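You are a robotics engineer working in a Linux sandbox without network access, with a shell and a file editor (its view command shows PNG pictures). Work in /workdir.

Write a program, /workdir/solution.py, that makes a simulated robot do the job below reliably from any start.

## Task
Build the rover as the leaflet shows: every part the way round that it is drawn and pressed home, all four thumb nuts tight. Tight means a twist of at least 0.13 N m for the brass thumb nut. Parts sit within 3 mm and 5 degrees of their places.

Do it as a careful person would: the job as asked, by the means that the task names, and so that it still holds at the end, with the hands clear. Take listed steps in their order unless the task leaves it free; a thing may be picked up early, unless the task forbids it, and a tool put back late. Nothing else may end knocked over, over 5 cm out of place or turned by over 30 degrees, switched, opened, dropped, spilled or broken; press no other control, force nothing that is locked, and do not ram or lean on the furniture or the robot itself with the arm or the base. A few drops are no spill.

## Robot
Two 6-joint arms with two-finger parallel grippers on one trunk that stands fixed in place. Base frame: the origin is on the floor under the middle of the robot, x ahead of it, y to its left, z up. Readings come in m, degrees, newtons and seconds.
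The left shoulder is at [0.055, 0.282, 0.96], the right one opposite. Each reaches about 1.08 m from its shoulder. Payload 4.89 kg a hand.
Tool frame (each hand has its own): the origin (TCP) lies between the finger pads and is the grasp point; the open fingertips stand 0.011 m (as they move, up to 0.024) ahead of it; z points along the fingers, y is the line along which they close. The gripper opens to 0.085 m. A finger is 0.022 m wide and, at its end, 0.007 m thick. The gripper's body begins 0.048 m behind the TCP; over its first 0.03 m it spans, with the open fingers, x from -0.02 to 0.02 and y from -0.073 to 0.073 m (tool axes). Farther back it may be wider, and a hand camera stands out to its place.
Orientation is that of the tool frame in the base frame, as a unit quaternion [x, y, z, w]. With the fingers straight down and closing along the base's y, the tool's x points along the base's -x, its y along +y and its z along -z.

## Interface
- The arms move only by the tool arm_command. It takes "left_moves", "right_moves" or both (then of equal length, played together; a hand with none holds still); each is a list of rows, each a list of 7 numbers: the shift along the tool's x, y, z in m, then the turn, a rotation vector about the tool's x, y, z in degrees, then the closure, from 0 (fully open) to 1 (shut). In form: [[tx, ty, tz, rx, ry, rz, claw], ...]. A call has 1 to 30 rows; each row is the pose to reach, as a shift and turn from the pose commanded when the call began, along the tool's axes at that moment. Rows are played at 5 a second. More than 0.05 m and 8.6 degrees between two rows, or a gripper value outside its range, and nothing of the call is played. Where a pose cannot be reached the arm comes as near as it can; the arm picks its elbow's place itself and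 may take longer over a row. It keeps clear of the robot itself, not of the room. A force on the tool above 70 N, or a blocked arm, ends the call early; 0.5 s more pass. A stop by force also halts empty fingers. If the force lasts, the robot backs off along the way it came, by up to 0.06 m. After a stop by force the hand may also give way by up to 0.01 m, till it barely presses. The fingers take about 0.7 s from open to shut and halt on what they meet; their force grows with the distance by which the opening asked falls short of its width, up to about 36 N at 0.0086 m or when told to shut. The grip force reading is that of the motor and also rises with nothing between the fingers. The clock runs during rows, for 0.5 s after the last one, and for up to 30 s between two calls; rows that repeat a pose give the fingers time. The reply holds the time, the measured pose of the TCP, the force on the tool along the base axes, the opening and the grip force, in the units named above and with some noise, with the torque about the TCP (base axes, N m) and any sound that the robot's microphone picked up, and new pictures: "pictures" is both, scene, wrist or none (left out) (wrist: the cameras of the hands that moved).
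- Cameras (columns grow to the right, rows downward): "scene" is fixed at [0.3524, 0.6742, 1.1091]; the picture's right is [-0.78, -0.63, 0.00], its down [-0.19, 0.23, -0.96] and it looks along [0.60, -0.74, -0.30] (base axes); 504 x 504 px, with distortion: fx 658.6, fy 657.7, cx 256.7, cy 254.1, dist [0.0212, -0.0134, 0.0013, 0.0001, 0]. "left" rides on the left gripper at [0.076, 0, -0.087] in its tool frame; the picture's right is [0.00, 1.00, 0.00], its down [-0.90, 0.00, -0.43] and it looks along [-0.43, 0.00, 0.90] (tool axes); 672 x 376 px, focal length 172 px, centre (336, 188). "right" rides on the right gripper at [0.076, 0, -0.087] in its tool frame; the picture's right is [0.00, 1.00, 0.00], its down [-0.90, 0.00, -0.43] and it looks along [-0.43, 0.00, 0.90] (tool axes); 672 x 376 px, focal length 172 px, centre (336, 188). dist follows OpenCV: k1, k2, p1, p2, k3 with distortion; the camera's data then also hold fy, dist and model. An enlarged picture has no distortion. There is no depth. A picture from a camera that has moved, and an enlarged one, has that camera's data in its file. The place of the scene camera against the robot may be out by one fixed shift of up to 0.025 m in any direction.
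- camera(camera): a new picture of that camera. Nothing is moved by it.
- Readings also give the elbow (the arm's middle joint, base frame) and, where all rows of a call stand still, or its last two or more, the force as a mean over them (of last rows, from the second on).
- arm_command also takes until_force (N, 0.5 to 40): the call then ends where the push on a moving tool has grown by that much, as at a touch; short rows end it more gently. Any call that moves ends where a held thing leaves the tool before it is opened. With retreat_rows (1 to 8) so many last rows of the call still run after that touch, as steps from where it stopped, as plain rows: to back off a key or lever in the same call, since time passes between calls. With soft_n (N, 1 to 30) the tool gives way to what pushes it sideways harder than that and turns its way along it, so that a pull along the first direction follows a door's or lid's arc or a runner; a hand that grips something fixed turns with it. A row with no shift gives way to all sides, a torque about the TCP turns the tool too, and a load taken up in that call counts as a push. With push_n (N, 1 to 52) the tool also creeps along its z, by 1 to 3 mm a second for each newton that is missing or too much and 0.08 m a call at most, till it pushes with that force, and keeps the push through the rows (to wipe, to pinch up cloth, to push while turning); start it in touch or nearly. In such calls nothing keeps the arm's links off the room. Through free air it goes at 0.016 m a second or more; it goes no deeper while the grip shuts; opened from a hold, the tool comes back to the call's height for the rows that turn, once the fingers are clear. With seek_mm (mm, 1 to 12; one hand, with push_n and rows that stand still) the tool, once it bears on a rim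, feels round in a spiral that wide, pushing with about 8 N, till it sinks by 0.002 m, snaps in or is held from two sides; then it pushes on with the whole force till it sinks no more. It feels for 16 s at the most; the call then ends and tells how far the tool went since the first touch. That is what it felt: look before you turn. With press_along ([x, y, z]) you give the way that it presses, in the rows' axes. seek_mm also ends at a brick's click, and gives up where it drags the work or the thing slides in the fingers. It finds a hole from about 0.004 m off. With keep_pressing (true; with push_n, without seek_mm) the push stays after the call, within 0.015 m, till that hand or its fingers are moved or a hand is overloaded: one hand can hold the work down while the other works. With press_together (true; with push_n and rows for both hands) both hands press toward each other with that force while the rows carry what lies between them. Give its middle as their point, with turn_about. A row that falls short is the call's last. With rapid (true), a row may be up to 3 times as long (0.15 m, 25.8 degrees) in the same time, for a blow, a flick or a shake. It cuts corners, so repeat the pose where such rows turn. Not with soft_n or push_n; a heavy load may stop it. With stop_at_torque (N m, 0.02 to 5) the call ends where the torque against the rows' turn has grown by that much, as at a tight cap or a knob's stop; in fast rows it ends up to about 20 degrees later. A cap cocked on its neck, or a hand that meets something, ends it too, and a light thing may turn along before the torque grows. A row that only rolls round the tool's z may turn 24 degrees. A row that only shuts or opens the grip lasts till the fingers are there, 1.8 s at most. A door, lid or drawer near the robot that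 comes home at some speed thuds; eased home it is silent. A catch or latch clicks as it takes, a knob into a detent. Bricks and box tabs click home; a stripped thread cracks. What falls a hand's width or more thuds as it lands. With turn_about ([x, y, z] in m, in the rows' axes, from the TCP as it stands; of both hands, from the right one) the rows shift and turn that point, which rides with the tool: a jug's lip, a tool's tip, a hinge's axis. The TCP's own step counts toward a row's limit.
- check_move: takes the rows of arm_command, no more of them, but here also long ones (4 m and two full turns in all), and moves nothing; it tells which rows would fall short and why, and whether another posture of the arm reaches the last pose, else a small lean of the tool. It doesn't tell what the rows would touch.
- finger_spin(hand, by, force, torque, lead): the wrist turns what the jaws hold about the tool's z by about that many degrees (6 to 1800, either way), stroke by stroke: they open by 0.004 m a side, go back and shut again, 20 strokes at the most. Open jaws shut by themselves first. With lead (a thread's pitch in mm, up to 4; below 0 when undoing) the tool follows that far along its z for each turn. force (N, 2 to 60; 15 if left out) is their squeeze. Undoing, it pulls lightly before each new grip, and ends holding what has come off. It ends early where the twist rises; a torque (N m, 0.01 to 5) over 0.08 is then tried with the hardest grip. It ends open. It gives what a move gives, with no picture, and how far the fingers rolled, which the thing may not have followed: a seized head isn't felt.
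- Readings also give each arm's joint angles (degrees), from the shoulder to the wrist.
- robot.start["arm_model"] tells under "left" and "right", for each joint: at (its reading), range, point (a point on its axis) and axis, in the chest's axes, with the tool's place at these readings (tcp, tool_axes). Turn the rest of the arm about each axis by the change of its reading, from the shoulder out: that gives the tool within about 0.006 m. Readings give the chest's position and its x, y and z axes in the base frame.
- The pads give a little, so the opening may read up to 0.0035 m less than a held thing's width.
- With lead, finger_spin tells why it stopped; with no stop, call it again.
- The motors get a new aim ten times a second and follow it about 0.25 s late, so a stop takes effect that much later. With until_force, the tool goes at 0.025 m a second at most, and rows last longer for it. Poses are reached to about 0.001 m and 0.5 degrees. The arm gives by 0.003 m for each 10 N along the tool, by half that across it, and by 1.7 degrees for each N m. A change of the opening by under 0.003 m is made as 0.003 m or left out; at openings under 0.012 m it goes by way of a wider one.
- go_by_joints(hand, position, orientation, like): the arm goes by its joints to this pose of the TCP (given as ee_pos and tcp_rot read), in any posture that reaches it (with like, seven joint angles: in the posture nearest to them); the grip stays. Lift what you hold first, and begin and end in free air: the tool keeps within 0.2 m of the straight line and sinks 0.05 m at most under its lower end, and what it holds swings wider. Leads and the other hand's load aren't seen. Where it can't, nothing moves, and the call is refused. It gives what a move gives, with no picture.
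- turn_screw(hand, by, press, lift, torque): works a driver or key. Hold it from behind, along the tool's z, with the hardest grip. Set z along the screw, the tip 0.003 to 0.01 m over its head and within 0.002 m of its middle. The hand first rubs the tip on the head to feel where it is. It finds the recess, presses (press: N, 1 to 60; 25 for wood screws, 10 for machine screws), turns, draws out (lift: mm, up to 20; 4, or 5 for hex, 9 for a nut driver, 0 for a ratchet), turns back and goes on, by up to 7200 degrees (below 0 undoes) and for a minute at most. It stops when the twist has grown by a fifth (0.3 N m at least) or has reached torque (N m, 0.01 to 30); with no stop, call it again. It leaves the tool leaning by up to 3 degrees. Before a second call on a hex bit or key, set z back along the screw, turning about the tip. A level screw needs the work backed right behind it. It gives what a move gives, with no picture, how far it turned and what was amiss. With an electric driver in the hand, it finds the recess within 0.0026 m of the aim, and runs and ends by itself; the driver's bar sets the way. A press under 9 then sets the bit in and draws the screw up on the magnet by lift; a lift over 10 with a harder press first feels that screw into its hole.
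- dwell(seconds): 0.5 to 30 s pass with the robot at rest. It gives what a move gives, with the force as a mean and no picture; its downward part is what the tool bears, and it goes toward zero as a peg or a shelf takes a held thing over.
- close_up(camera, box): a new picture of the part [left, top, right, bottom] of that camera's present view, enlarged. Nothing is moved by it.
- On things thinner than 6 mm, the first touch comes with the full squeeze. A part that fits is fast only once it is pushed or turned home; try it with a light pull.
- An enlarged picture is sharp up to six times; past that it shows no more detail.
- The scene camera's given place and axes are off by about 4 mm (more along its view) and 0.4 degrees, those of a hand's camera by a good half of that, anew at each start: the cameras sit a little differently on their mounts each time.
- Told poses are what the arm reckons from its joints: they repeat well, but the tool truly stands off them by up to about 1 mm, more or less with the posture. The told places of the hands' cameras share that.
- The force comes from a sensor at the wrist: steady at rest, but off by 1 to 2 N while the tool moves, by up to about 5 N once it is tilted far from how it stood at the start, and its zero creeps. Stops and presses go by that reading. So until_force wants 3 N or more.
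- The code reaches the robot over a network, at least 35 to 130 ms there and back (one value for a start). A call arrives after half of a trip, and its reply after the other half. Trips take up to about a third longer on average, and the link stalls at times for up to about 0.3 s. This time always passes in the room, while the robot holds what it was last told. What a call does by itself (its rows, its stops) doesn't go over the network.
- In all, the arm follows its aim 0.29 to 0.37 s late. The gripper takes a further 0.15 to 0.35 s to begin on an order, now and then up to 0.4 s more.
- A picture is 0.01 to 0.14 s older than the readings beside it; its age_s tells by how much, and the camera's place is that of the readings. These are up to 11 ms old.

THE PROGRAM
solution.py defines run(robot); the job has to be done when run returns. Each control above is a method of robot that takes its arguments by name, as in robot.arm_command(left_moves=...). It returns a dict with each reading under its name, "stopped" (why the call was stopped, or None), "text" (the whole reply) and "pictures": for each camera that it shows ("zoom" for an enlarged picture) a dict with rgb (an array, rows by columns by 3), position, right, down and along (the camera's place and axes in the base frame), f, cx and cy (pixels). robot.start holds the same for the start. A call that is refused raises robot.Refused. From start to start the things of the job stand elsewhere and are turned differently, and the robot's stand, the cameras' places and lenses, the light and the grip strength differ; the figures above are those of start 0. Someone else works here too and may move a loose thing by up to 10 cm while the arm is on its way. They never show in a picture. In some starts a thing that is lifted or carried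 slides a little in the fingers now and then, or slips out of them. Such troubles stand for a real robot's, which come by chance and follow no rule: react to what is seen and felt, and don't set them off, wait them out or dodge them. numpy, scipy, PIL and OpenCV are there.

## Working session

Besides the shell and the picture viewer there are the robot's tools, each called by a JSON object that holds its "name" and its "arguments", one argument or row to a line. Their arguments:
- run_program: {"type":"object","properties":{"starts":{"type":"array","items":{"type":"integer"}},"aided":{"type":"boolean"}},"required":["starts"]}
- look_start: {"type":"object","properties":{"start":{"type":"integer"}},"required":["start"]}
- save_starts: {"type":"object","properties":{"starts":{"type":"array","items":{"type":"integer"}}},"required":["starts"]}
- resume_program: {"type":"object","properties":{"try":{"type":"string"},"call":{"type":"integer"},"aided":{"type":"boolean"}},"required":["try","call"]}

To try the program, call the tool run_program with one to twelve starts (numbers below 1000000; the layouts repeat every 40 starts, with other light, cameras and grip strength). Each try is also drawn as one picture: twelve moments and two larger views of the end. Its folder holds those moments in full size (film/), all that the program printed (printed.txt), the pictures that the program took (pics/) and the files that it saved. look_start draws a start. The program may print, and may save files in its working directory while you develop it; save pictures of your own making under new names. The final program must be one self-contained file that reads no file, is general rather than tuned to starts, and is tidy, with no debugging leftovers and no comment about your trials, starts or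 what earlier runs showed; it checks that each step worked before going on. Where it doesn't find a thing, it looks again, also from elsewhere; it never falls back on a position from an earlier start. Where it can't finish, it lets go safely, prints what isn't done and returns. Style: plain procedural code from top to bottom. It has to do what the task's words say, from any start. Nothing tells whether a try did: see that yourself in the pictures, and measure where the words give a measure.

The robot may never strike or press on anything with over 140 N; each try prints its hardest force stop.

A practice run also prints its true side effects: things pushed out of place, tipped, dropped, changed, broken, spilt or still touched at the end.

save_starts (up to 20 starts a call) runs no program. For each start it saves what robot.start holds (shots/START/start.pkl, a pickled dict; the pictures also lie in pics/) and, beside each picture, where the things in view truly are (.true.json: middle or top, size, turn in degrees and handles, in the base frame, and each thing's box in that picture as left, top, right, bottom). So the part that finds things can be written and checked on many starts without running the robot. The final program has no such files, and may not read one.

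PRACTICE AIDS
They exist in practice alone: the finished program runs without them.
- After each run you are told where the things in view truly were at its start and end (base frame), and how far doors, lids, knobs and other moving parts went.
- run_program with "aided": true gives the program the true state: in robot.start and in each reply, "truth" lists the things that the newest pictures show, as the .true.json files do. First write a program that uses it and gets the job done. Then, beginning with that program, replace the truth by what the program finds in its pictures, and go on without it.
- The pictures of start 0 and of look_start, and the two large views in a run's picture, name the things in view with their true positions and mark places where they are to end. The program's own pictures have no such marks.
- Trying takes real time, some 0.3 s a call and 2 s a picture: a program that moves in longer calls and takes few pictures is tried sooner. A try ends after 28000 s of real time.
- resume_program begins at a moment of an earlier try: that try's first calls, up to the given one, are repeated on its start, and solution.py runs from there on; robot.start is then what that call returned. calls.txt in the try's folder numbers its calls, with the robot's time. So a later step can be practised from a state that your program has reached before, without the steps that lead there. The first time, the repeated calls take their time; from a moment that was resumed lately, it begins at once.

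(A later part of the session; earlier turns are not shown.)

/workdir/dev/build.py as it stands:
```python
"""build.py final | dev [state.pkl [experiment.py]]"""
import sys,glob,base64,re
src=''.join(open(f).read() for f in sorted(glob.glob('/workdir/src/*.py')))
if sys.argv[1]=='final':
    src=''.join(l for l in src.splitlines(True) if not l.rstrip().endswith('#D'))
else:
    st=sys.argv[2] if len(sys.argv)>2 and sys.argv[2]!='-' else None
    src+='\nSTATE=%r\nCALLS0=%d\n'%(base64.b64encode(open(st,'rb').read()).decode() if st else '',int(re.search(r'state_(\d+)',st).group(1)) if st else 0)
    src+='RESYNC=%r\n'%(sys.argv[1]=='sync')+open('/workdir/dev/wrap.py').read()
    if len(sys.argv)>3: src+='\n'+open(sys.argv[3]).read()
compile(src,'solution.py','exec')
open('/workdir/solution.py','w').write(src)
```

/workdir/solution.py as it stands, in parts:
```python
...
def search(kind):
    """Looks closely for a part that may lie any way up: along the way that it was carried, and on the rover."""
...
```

```bash
cd /workdir; python dev/build.py final; python - <<'EOF'
import ast,re,collections
s=open('/workdir/solution.py').read(); t=ast.parse(s)
names=collections.Counter(re.findall(r'[A-Za-z_]\w*',s))
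defs=[n.name for n in t.body if isinstance(n,ast.FunctionDef)]
for n in t.body:
    if isinstance(n,ast.Assign):
        for x in ast.walk(n.targets[0]):
            if isinstance(x,ast.Name): defs.append(x.id)
print('unused',[d for d in defs if names[d]<2]); print('dups',[d for d,c in collections.Counter(n.name for n in t.body if isinstance(n,ast.FunctionDef)).items() if c>1])
print(len(s.splitlines()),max(map(len,s.splitlines())), [w for w in ('note','keep','mark','ps','open','pickle') if re.search(r'\b'+w+r'\(',s)])
import builtins,symtable
glob=set(defs)|set(dir(builtins))|{a.asname or a.name for n in t.body if isinstance(n,(ast.Import,ast.ImportFrom)) for a in n.names}|{n.name for n in t.body if isinstance(n,ast.ClassDef)}
def walk(tab):
    for sy in tab.get_symbols():
        if sy.is_global() and sy.is_referenced() and sy.get_name() not in glob: print('undefined',tab.get_name(),sy.get_name())
        if tab.get_type()=='function' and sy.is_local() and not sy.is_referenced() and not sy.is_parameter() and sy.get_name()!='_' and not any(sy.get_name() in [x.get_name() for x in c.get_symbols()] for c in tab.get_children()): print('unused local',tab.get_name(),sy.get_name())
    for c in tab.get_children(): walk(c)
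walk(symtable.symtable(s,'s','exec'))
import solution
EOF
grep -n "#" solution.py | cut -c1-170; head -30 solution.py
```

```text
unused ['run']
dups []
2274 132 []
undefined top x
undefined top z
undefined top y
undefined top hand
undefined top kind
undefined top axis
undefined top width
undefined top side
unused local block signs
unused local block half
unused local rod circle
unused local frame x
unused local frame y
unused local frame a
unused local frame b
unused local frame section
unused local frame ends
unused local moved spin
unused local gripper_shape pad
unused local gripper_shape s
unused local patches like
unused local match tints
unused local match shown
unused local match seen
unused local showing shown
unused local showing hand
unused local axle_score tyre
unused local guesses_for reach
unused local guesses_for spread
unused local views_of toward
unused local find_fixtures x
unused local find_fixtures y
unused local take_stock y
unused local take_stock apart
unused local take_stock spots
unused local check_hold sway
unused local lower target
unused local easiest room
unused local steadying leans
unused local pinch_home side
unused local spin axis
unused local make_room surface
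unused local lies_in home
17:# ---------------------------------------------------------------- frames
88:# ---------------------------------------------------------------- arm kinematics
117:# ---------------------------------------------------------------- shapes (sizes in mm)
218:# ---------------------------------------------------------------- the kit
219:# Each part is described as it sits in the rover: y forward, z up.
223:RIM = np.array([0.1083, 0.1383])  # from a tray's middle to the middle of its rims
340:# ---------------------------------------------------------------- the gripper
377:# ---------------------------------------------------------------- fitting shapes to pictures
382:# Per colour: log red/green, log blue/green, log lightness, and how much that lightness varies.
568:# ---------------------------------------------------------------- finding things
570:# What to look for: per kind its key colour, middle and radius (mm) of the patch of that colour, the axes that may point up.
920:# ---------------------------------------------------------------- room to move
925:BENCH = {"middle": np.array([0.75, 0, TABLE]), "half width": 1.0, "site": np.eye(4)}  # set once the trays are found
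926:UNREACHED = {hand: [] for hand in HANDS}  # poses that an arm has fallen short of
998:    able &= (SIDE[hand] * arm["yaw"] < 51 + 2 * slack) | (abs(arm["roll"]) < 30)  # else the gripper meets the forearm
1006:# ---------------------------------------------------------------- choosing grasps
1008:# The holds on the deck's sockets: closing axis, width and place along the deck (mm).
1010:# Per kind: the axis that the fingers close along, the width there and the middle of the hold (mm).
1025:# Per kind: the axes that may point up while it is put down to be taken anew.
1028:REGRASP = 6.0  # the cost of putting a part down to take it anew
1029:ELBOW_ROOM = 0.022  # what is kept free round the rover (m)
1140:        leaving[:, :, grasps[:, 2, 2] > -0.95] += 5 * REGRASP  # held at a slant, it is hard to aim
1189:# ---------------------------------------------------------------- the rover, as the leaflet has it
1196:# Per step: the kind of part, its seats in the chassis' frame, and how deep (mm) it goes into them.
1241:# ---------------------------------------------------------------- moving the arms
1243:NOW = {}  # the robot and its latest readings
1245:HELD = {hand: None for hand in HANDS}  # the part in each hand, with its pose in the tool's frame
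1246:WHITE = {hand: 195.0 for hand in HANDS}  # the brightest that each camera has shown
1248:THINGS = []  # all that is known to be on the table; the chassis stands for the rover as far as it is built
1249:SOUNDS = []  # the snaps and pops of the catches, in the order heard
1404:# ---------------------------------------------------------------- looking
1462:# ---------------------------------------------------------------- keeping track of the things
1464:BUILT = []  # kind and seat of each part that is in the rover
1465:FALSE_LEADS = []  # kind and place of what a close look did not bear out
1626:    if kind == "bumper":  # its long edges fit anywhere along them
1642:# ---------------------------------------------------------------- picking up and putting down
1645:PITCH, TIGHT, STROKE = 0.8, 0.19, 165  # the nuts' lead (mm) and torque (N m), and the wrist's roll either way (degrees)
1713:    if score < (0.1 if kind == "lamp" else 0.7 * SURE[kind]):  # the fingers hide most of the lamp
1797:# ---------------------------------------------------------------- fitting parts into the rover
1799:# Where the shut fingers press a part home (mm, in the rover's frame).
1809:# Where the other hand may hold the rover down while a part is made fast.
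1853:    find_rover(hand, seat, least=0.07 if close else 0.14)  # from close by, the fingers hide much of the rover
1965:    for _ in range(0 if kind == "battery" else 3):  # the battery has no catch
2109:# ---------------------------------------------------------------- the job
2112:CATCHES = 8  # on the bumper, the motors, the wheels, the board, the sensor and the lamp
"""Builds the rover kit.

The parts are found by fitting their shapes to the hand cameras' pictures. Each one is picked up, looked at in the
fingers, felt into its seat and made fast; after a mishap the bench is looked over and the step is done again.
"""

import functools
import itertools
import re

import cv2
import numpy as np
from scipy import ndimage
from scipy.spatial import ConvexHull
from scipy.spatial.transform import Rotation

# ---------------------------------------------------------------- frames

MM = 0.001
X, Y, Z = np.eye(3)
inv = np.linalg.inv


def dot(a, b):
    return (np.asarray(a, float) * b).sum(-1)


def norm(v):
    return np.sqrt(dot(v, v))
```

```bash
cd /workdir; cat src/g_motion.py | grep -v "#D"; cat src/h_survey.py | grep -v "#D"
```

```text
# ---------------------------------------------------------------- moving the arms

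NOW = {}  # the robot and its latest readings
CLAW = {hand: 0.0 for hand in HANDS}
HELD = {hand: None for hand in HANDS}  # the part in each hand, with its pose in the tool's frame
WHITE = {hand: 195.0 for hand in HANDS}  # the brightest that each camera has shown
GAINS = {hand: np.zeros(3, np.float32) for hand in HANDS}
THINGS = []  # all that is known to be on the table; the chassis stands for the rover as far as it is built
SOUNDS = []  # the snaps and pops of the catches, in the order heard
STILL = np.eye(4)


class Trouble(Exception):
    """An attempt that went wrong."""


def ask(control, **arguments):
    """Calls one of the robot's controls, keeps the readings and sees that no part has got away."""
    try:
        NOW.update(getattr(NOW["robot"], control)(**arguments))
    except NOW["robot"].Refused as refusal:
        raise Trouble(f"the robot refused: {refusal}") from None
    heard = re.findall("snap|pop", " ".join(re.findall("heard:.*", NOW["text"])))
    SOUNDS.extend(heard)
    NOW["catches shut"] = NOW.get("catches shut", 0) + heard.count("snap") - heard.count("pop")
    for hand, load in HELD.items():
        if load and opening(hand) < load["width"] - 4:
            NOW.update(NOW["robot"].dwell(seconds=1))
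            load["width"] = opening(hand)
            HELD[hand] = load if opening(hand) > 2 else None
            NOW["lost between"] = np.linspace(*([*pose[:2, 3], TABLE + 0.02] for pose in (tool(hand), NOW["picked from"])), 3)
            raise Trouble(f"the {load['kind']} slipped in the fingers")
    return NOW["stopped"]


def tool(hand):
    pose = shift(*NOW[hand + "_ee_pos"])
    pose[:3, :3] = Rotation.from_quat(NOW[hand + "_tcp_rot"]).as_matrix()
    return pose


def opening(hand):
    return NOW[hand + "_opening"] / MM


def force_on(hand):
    return np.array(NOW[hand + "_wrist_force"])


def roll(hand):
    return float(posture(hand, tool(hand))["roll"])


def rows(hand, steps):
    return {hand + "_moves": [[*step[:3, 3].tolist(), *rotvec(step).tolist(), CLAW[hand]] for step in steps]}


def act(hand, steps, **options):
    """Plays steps that are given in the tool's frame; returns why they were stopped, if they were."""
    return ask("arm_command", pictures="none", **rows(hand, steps), **options)


def play(paths, **options):
    """Moves hands together through their lists of poses; returns why they were stopped, if they were."""
    count = max(len(path) for path in paths.values())
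    paths = {hand: [tool(hand), *path, *path[-1:] * (count - len(path))] for hand, path in paths.items()}
    for first in range(0, count, 30):
        moves = {}
        for hand, path in paths.items():
            moves.update(rows(hand, inv(path[first]) @ np.array(path[first + 1 : first + 31])))
        if ask("arm_command", pictures="none", **moves, **options):
            break
    return NOW["stopped"]


def grip(hand, width):
    """Sets the fingers to a width in mm; zero shuts them with full force."""
    CLAW[hand] = closure(width)
    act(hand, [STILL])


def sweep(hand, start, end, step, degrees=8.0, eased=False):
    """Poses on the straight way to the end, with the wrist rolling the way round that it can."""
    change = inv(start) @ end
    tip = swing(Z, change[:3, 2])
    twist = heading((inv(tip) @ change)[:3, 0])
    twist += 360 * round((posture(hand, end)["roll"] - posture(hand, start)["roll"] - twist) / 360)
    length = max(norm(change[:3, 3]) / step, np.hypot(norm(rotvec(tip)), twist) / degrees)
    shares = np.linspace(0, 1, int(np.ceil(length * (1.5 if eased else 1) + 0.01)) + 1)[1:]
    shares = shares**2 * (3 - 2 * shares) if eased else shares
    return [placed(start @ turn(rotvec(tip), s) @ turn(Z, twist * s), apply(start, s * change[:3, 3])) for s in shares]


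def outer_points(hand):
    """Points that bound the gripper and what it holds."""
    points = [solid["corners"] for solid in gripper_shape(85) + gripper_shape(0)[:2]]
    if HELD[hand]:
        points.append(apply(HELD[hand]["pose"], corners_of(HELD[hand]["kind"])))
    return np.vstack(points)


def airspace():
    """Height maps of what the arms must pass over on their way: the leaflet, and all else up to the tallest thing."""
    tops = [apply(thing["pose"], corners_of(thing["kind"]))[:, 2].max() for thing in THINGS if thing["kind"] != "leaflet"]
    return NOW["leaflet"], max([TABLE + 0.06, *tops]) + 0.015


def aloft(hand, tools):
    """Whether the arm can take each of these poses, well clear of all things."""
    ground, roof = airspace()
    spots = apply(np.array(tools), outer_points(hand))
    clear = (spots[..., 2] > np.maximum(ground[(*cells(spots), -1)] - 0.04, roof)).all(1)
    return clear & (strain(ground, hand, np.array(tools), 1.0) < np.inf)


def route(hand, goal):
    """Rapid rows to a pose: up, across at a safe height and down."""
    start = tool(hand)
    shoulder = np.array([0.06, 0.42 * SIDE[hand], 0])
    for rise, reach in sorted(itertools.product(np.arange(0.8, 1.15, 0.01), np.arange(1.1, 0.6, -0.03)), key=lambda p: p[0] - p[1]):
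        ends = []
        for pose in (start, goal):
            out = (pose[:3, 3] - shoulder) * [1, 1, 0]
            ends.append(placed(pose, shoulder + unit(out) * min(norm(out), reach) + Z * max(pose[2, 3], rise)))
        if aloft(hand, ends).all() and aloft(hand, sweep(hand, *ends, 0.04, 15)).all():
            break
    else:
        raise Trouble("no clear way for the arm")
    path = []
    for a, b, step in ((start, ends[0], 0.04), (*ends, 0.03 if HELD[hand] else 0.12), (ends[1], goal, 0.04)):
        if abs(a - b).max() > 1e-4:
            path += sweep(hand, a, b, step, 24, eased=True)
    return path + [goal]


def travel(**goals):
    """Takes hands to poses through free air; a hand that isn't named gets out of the way, one given None stays."""
    for hand in HANDS:
        if hand not in goals and norm((tool(hand) - PARKING[hand])[:3, 3]) > 0.03:
            goals[hand] = PARKING[hand]
            if goals.get(OTHER[hand]) is not None and norm((tool(hand) - goals[OTHER[hand]])[:2, 3]) < 0.3:
                play({hand: route(hand, goals.pop(hand))}, rapid=True)
    goals = {hand: goal for hand, goal in goals.items() if goal is not None}
    stopped = play({hand: route(hand, goal) for hand, goal in goals.items()}, rapid=True)
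    short = [hand for hand, goal in goals.items() if norm((tool(hand) - goal)[:3, 3]) > 0.012]
    for hand in short:
        if angle(goals[hand][:3, 2], -Z) > 20:
            UNREACHED[hand].append(goals[hand])
    if stopped or short:
        raise Trouble("the arm did not get there")


def glide(hand, goal, step=0.02, **options):
    """A short, straight move."""
    return play({hand: sweep(hand, tool(hand), goal, step)}, **options)


def feel_along(hand, poses, force):
    """Goes slowly through poses, till the tool touches something with a force."""
    starts = [tool(hand), *poses]
    return play({hand: [pose for a, b in zip(starts, poses) for pose in sweep(hand, a, b, 0.005, 3)]}, until_force=force)


# ---------------------------------------------------------------- looking


def picture_of(hand, box):
    """An enlarged picture of a part of a hand camera's view."""
    shot = NOW["robot"].close_up(camera=hand, box=[float(side) for side in box])["pictures"]["zoom"]
    rgb = cv2.GaussianBlur(shot["rgb"].astype(np.float32), (0, 0), 0.7)
    WHITE[hand] = max(WHITE[hand], float(cv2.blur(rgb.mean(-1), (5, 5)).max()))
    return {
        "hand": hand,
        "camera": tool(hand) @ MOUNT,
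        "f": shot["f"],
        "centre": np.array([shot["cx"], shot["cy"]]),
        "rgb": balanced(rgb * max(1.0, 250 / WHITE[hand]), GAINS[hand]),
        "blockers": [(gripper_shape(round(opening(hand))), tool(hand))],
    }


def snap(hand, point, radius):
    """An enlarged picture of what lies within a radius of a point."""
    seen = apply(inv(tool(hand) @ MOUNT), point)
    whole = np.array([336, 188])
    half = whole * np.clip(172 * radius / seen[2] / 188, 1 / 6, 1)
    middle = np.clip(whole + 172 * seen[:2] / seen[2], half, 2 * whole - half)
    return picture_of(hand, [*middle - half, *middle + half])


def panorama(hand):
    """Four enlarged pictures of the view above the fingers, joined into one."""
    def joined(a, b, axis):
        gain = np.sqrt(np.median((a.take(-1, axis) + 1) / (b.take(0, axis) + 1)))
        return np.concatenate([a / gain, b * gain], axis)

    tiles = [picture_of(hand, [u, v, u + 192, v + 107]) for v in (0, 107) for u in (144, 336)]
    a, b, c, d = (tile["rgb"] for tile in tiles)
    return {**tiles[0], "rgb": joined(joined(a, b, 1), joined(c, d, 1), 0)}


def views_of(hand, point, radius, count, distance=0.2):
    """Pictures of a place from several sides."""
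    toward = heading(point - [0.06, 0.42 * SIDE[hand], 0])
    tools = np.array([tool_down(yaw, lean, toward) for lean in (0, 12, 24, 36) for yaw in range(0, 360, 15)])
    tools = np.array([placed(pose, point - apply(pose @ MOUNT, far * Z)) for far in (distance, distance + 0.05) for pose in tools])
    sights, rolls = (tools @ MOUNT)[:, :3, 2], posture(hand, tools)["roll"]
    costs = np.where(aloft(hand, tools), strain(NOW["leaflet"], hand, tools), np.inf) + angle(tools[:, :3, 2], -Z) / 30
    costs += np.maximum(angle(sights, -Z) - 35, 0) / 10 + (norm(tools[:, :3, 3] - point) - distance) / 0.03
    if costs.min() == np.inf:
        raise Trouble("the place is out of reach")
    CLAW[hand] = CLAW[hand] if HELD[hand] else 0.0
    pictures = []
    for _ in range(count):
        best = np.argmin(costs + abs(rolls - roll(hand)) / 200)
        costs += np.maximum(44 - angle(sights, sights[best]), 0) / 6
        travel(**{hand: tools[best]})
        pictures.append(snap(hand, point, radius))
    return pictures


# ---------------------------------------------------------------- keeping track of the things

BUILT = []  # kind and seat of each part that is in the rover
FALSE_LEADS = []  # kind and place of what a close look did not bear out


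def of_kind(kind):
    return [thing for thing in THINGS if thing["kind"] == kind]


def rover():
    return of_kind("chassis")[0]


def besides(thing):
    return [other for other in THINGS if other is not thing]


def built_in():
    return [{"kind": kind, "pose": rover()["pose"] @ seat} for kind, seat in BUILT]


def still_loose(kind):
    return COUNT[kind] - [built for built, _ in BUILT].count(kind)


def behind(pictures, things):
    """The pictures, with these things counted among what may hide others."""
    return [{**picture, "blockers": picture["blockers"] + [(SHAPES[t["kind"]], t["pose"]) for t in things]} for picture in pictures]


def neighbours(thing):
    """The things near enough to hide some of a thing."""
    near = [t for t in besides(thing) if norm(centre(t) - centre(thing)) < size_of(t["kind"]) + size_of(thing["kind"]) + 0.02]
    return [t for t in near if t["kind"] != "leaflet"]


def find_fixtures():
    """Finds the trays, the leaflet and the chassis from high up."""
    area = np.array([0.78, 0, 0.75]), np.array([0.3, 0.5])
    for x, y in ((0.7, 0.2), (0.62, 0.16), (0.74, 0.25)):
        travel(**{hand: placed(tool_down(0, 15), [x, y * SIDE[hand], 1.12]) for hand in HANDS})
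        pictures = [picture_of(hand, [112, 0, 560, 251]) for hand in HANDS]
        for hand, picture in zip(HANDS, pictures):
            gains = balance(picture)
            GAINS[hand] += gains
            picture["rgb"] = balanced(picture["rgb"], gains)
        found = discover("tan tray", pictures, area, [])
        if found:
            found.append(find_leaflet(found[0]["pose"], pictures))
            NOW["leaflet"] = ground_of(found[1:])
            for kind in ("white tray", "chassis"):
                found += discover(kind, pictures, area, found)
        if len(found) == 4:
            THINGS[:] = found
            BENCH.update({"middle": (found[0]["pose"] + found[2]["pose"])[:3, 3] / 2, "half width": 0.6})
            return
    raise Trouble("the trays and the chassis were not found")


def calibrate_camera(hand):
    """Finds how a camera sits on its mount, from views of the chassis all round."""
    pictures = views_of(hand, centre(rover()), 0.1, 3, 0.22)
    rover()["pose"] = settle_on("chassis", rover()["pose"], pictures[:1])["pose"]
    calibrate(hand, rover(), pictures)
    scores = [agreement(SHAPES["chassis"], rover()["pose"], [picture]) for picture in pictures]
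    if min(scores) < max(SURE["chassis"], 0.5 * max(scores)):
        CORRECTION[hand] = np.eye(4)
        raise Trouble("the chassis was not where it had been")


def station(hand, point, yaw):
    """A pose that has the camera as near over a point as the arm can."""
    for back in np.arange(0, 0.3, 0.005):
        pose = tool_down(yaw, min(12, 240 * back))
        pose = placed(pose, point - back * X - apply(pose, MOUNT[:3, 3]))
        if aloft(hand, [pose])[0] and posture(hand, pose)["stretch"] < 0.8:
            break
    return pose


def missing(kind):
    return still_loose(kind) - len(of_kind(kind))


def is_new(thing):
    return missing(thing["kind"]) > 0 and not any(overlap(thing, other) for other in THINGS + built_in())


def admit(things):
    """Counts in the things that are well borne out; returns those that are worth a closer look."""
    for thing in things:
        suspect = any(kind == thing["kind"] and norm(point - centre(thing)) < 0.02 for kind, point in FALSE_LEADS)
        if thing["score"] > 1.15 * SURE[thing["kind"]] and is_new(thing) and not suspect:
            THINGS.append(thing)
    return [thing for thing in things if thing["score"] > 0.65 * SURE[thing["kind"]] and is_new(thing)]


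def take_stock(offset=0.0):
    """Looks over the whole bench; keeps the things that are still in their places and finds the others anew."""
    CLAW.update(left=0.0, right=0.0)
    middle, pictures = BENCH["middle"], []
    for y in (-0.15, 0, 0.15):
        apart = 0.25 + abs(offset) / 2
        spots = {hand: np.array([middle[0] + offset, middle[1] + y + SIDE[hand] * apart, 1.07]) for hand in HANDS}
        travel(**{hand: station(hand, spots[hand], -90 * SIDE[hand]) for hand in HANDS})
        pictures += [panorama(hand) for hand in HANDS]
    area = middle + 0.015 * Z, np.array([0.22, 0.48]) + abs(offset)
    earlier = [thing for thing in THINGS if thing["kind"] not in LEVEL]
    THINGS[:] = [thing for thing in THINGS if thing["kind"] in LEVEL]
    for tray in trays_among(THINGS):
        solids, views = SHAPES[tray["kind"]], showing(pictures, centre(tray))
        poses = [fit(solids, shift(*0.018 * way) @ tray["pose"], views, (8, 5, 3, 1.5), FLAT) for way in (0 * X, X, -X, Y, -Y)]
        tray["pose"] = max(poses, key=lambda pose: agreement(solids, pose, views))
    found = [settle_on("chassis", rover()["pose"], pictures), *discover("chassis", pictures, area, [])]
    rover()["pose"] = max(found, key=lambda thing: thing["score"])["pose"]
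    pictures = behind(pictures, [rover()])
    doubtful = admit([settle_on(thing["kind"], thing["pose"], pictures, THINGS) for thing in earlier])
    for kind in [*LOOKS, "spacer"]:
        if missing(kind):
            doubtful += admit(candidates(kind, pictures, area, THINGS + built_in(), missing(kind) + 1))[:4]
    for thing in sorted(doubtful, key=lambda thing: -thing["score"]):
        if is_new(thing):
            THINGS.append(thing)
            try:
                examine(thing)
            except Trouble:
                THINGS[:] = besides(thing)


def search(kind):
    """Looks closely for a part that may lie any way up: along the way that it was carried, and on the rover."""
    for point in [*NOW.get("lost between", [BENCH["middle"]]), centre(rover())]:
        if not of_kind(kind):
            pictures = behind(views_of(nearer_hand(point), point, 0.11, 3, 0.24), [rover()])
            THINGS.extend(discover(kind, pictures, (point, 0.12), THINGS + built_in(), tumbled=True))
    if not of_kind(kind):
        raise Trouble(f"the {kind} was not found")


def nearer_hand(point):
    return "left" if point[1] > 0 else "right"


def levelled(thing, pictures):
    """The thing, set exactly level if it is nearly so and the pictures allow it."""
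    solids, pose = SHAPES[thing["kind"]], thing["pose"]
    up = max((sign * axis for axis in pose[:3, :3].T for sign in (-1, 1)), key=lambda axis: axis[2])
    level = fit(solids, placed(swing(up, Z) @ pose, pose[:3, 3]), pictures, (1.5, 1), (5, 5, 5, 0.001, 0.001, 5))
    suits = angle(up, Z) < 9 and agreement(solids, level, pictures) > 0.96 * thing["score"]
    return level if suits else pose


def examine(thing):
    """Looks at a thing from several sides and puts its pose right."""
    kind, point, known = thing["kind"], centre(thing), besides(thing) + built_in()
    views = views_of(nearer_hand(point), point, size_of(kind) + 0.025, 3 if kind == "battery" else 2, max(0.2, 2.2 * size_of(kind)))
    pictures = behind(views, neighbours(thing))
    found = [settle_on(kind, thing["pose"], pictures, known)]
    if kind in ("nut", "bumper") or found[0]["score"] < 2 * SURE[kind]:
        found += discover(kind, pictures, (point, 0.03), known)
    if kind not in LEVEL and max(candidate["score"] for candidate in found) < 1.7 * SURE[kind]:
        found += discover(kind, pictures, (point, 0.04), known, tumbled=True)
    best = max(found, key=lambda candidate: candidate["score"])
    if kind == "bumper":  # its long edges fit anywhere along them
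        slid = [settle_on(kind, best["pose"] @ shift(x * MM), pictures, known) for x in (-28, -14, 14, 28)]
        best = max([best, *slid], key=lambda candidate: candidate["score"])
    if kind in ("nut", "bumper", "wheel", "deck", "board", "battery"):
        best = right_way_round(best, pictures, known)
    if best["score"] < SURE[kind] or any(overlap(best, part) for part in built_in()):
        THINGS[:] = THINGS if kind in LEVEL else besides(thing)
        FALSE_LEADS.append((kind, point))
        raise Trouble(f"the {kind} is not where it was")
    thing.update(pose=levelled(best, pictures), score=best["score"])
    for other in neighbours(thing):
        if other is not rover():
            spread = (2, 2, 0.001, 0.001, 0.001, 0.5) if other["kind"] in LEVEL else (1.5, 1.5, 1.5, 1, 1, 1)
            other["pose"] = fit(SHAPES[other["kind"]], other["pose"], behind(views, [thing]), (3, 2, 1), spread)
```

```bash
cd /workdir; cp solution.py tmp/solution_052_final.py; rm -rf tmp/src_052; cp -r src tmp/src_052
```

```text
(no output)
```

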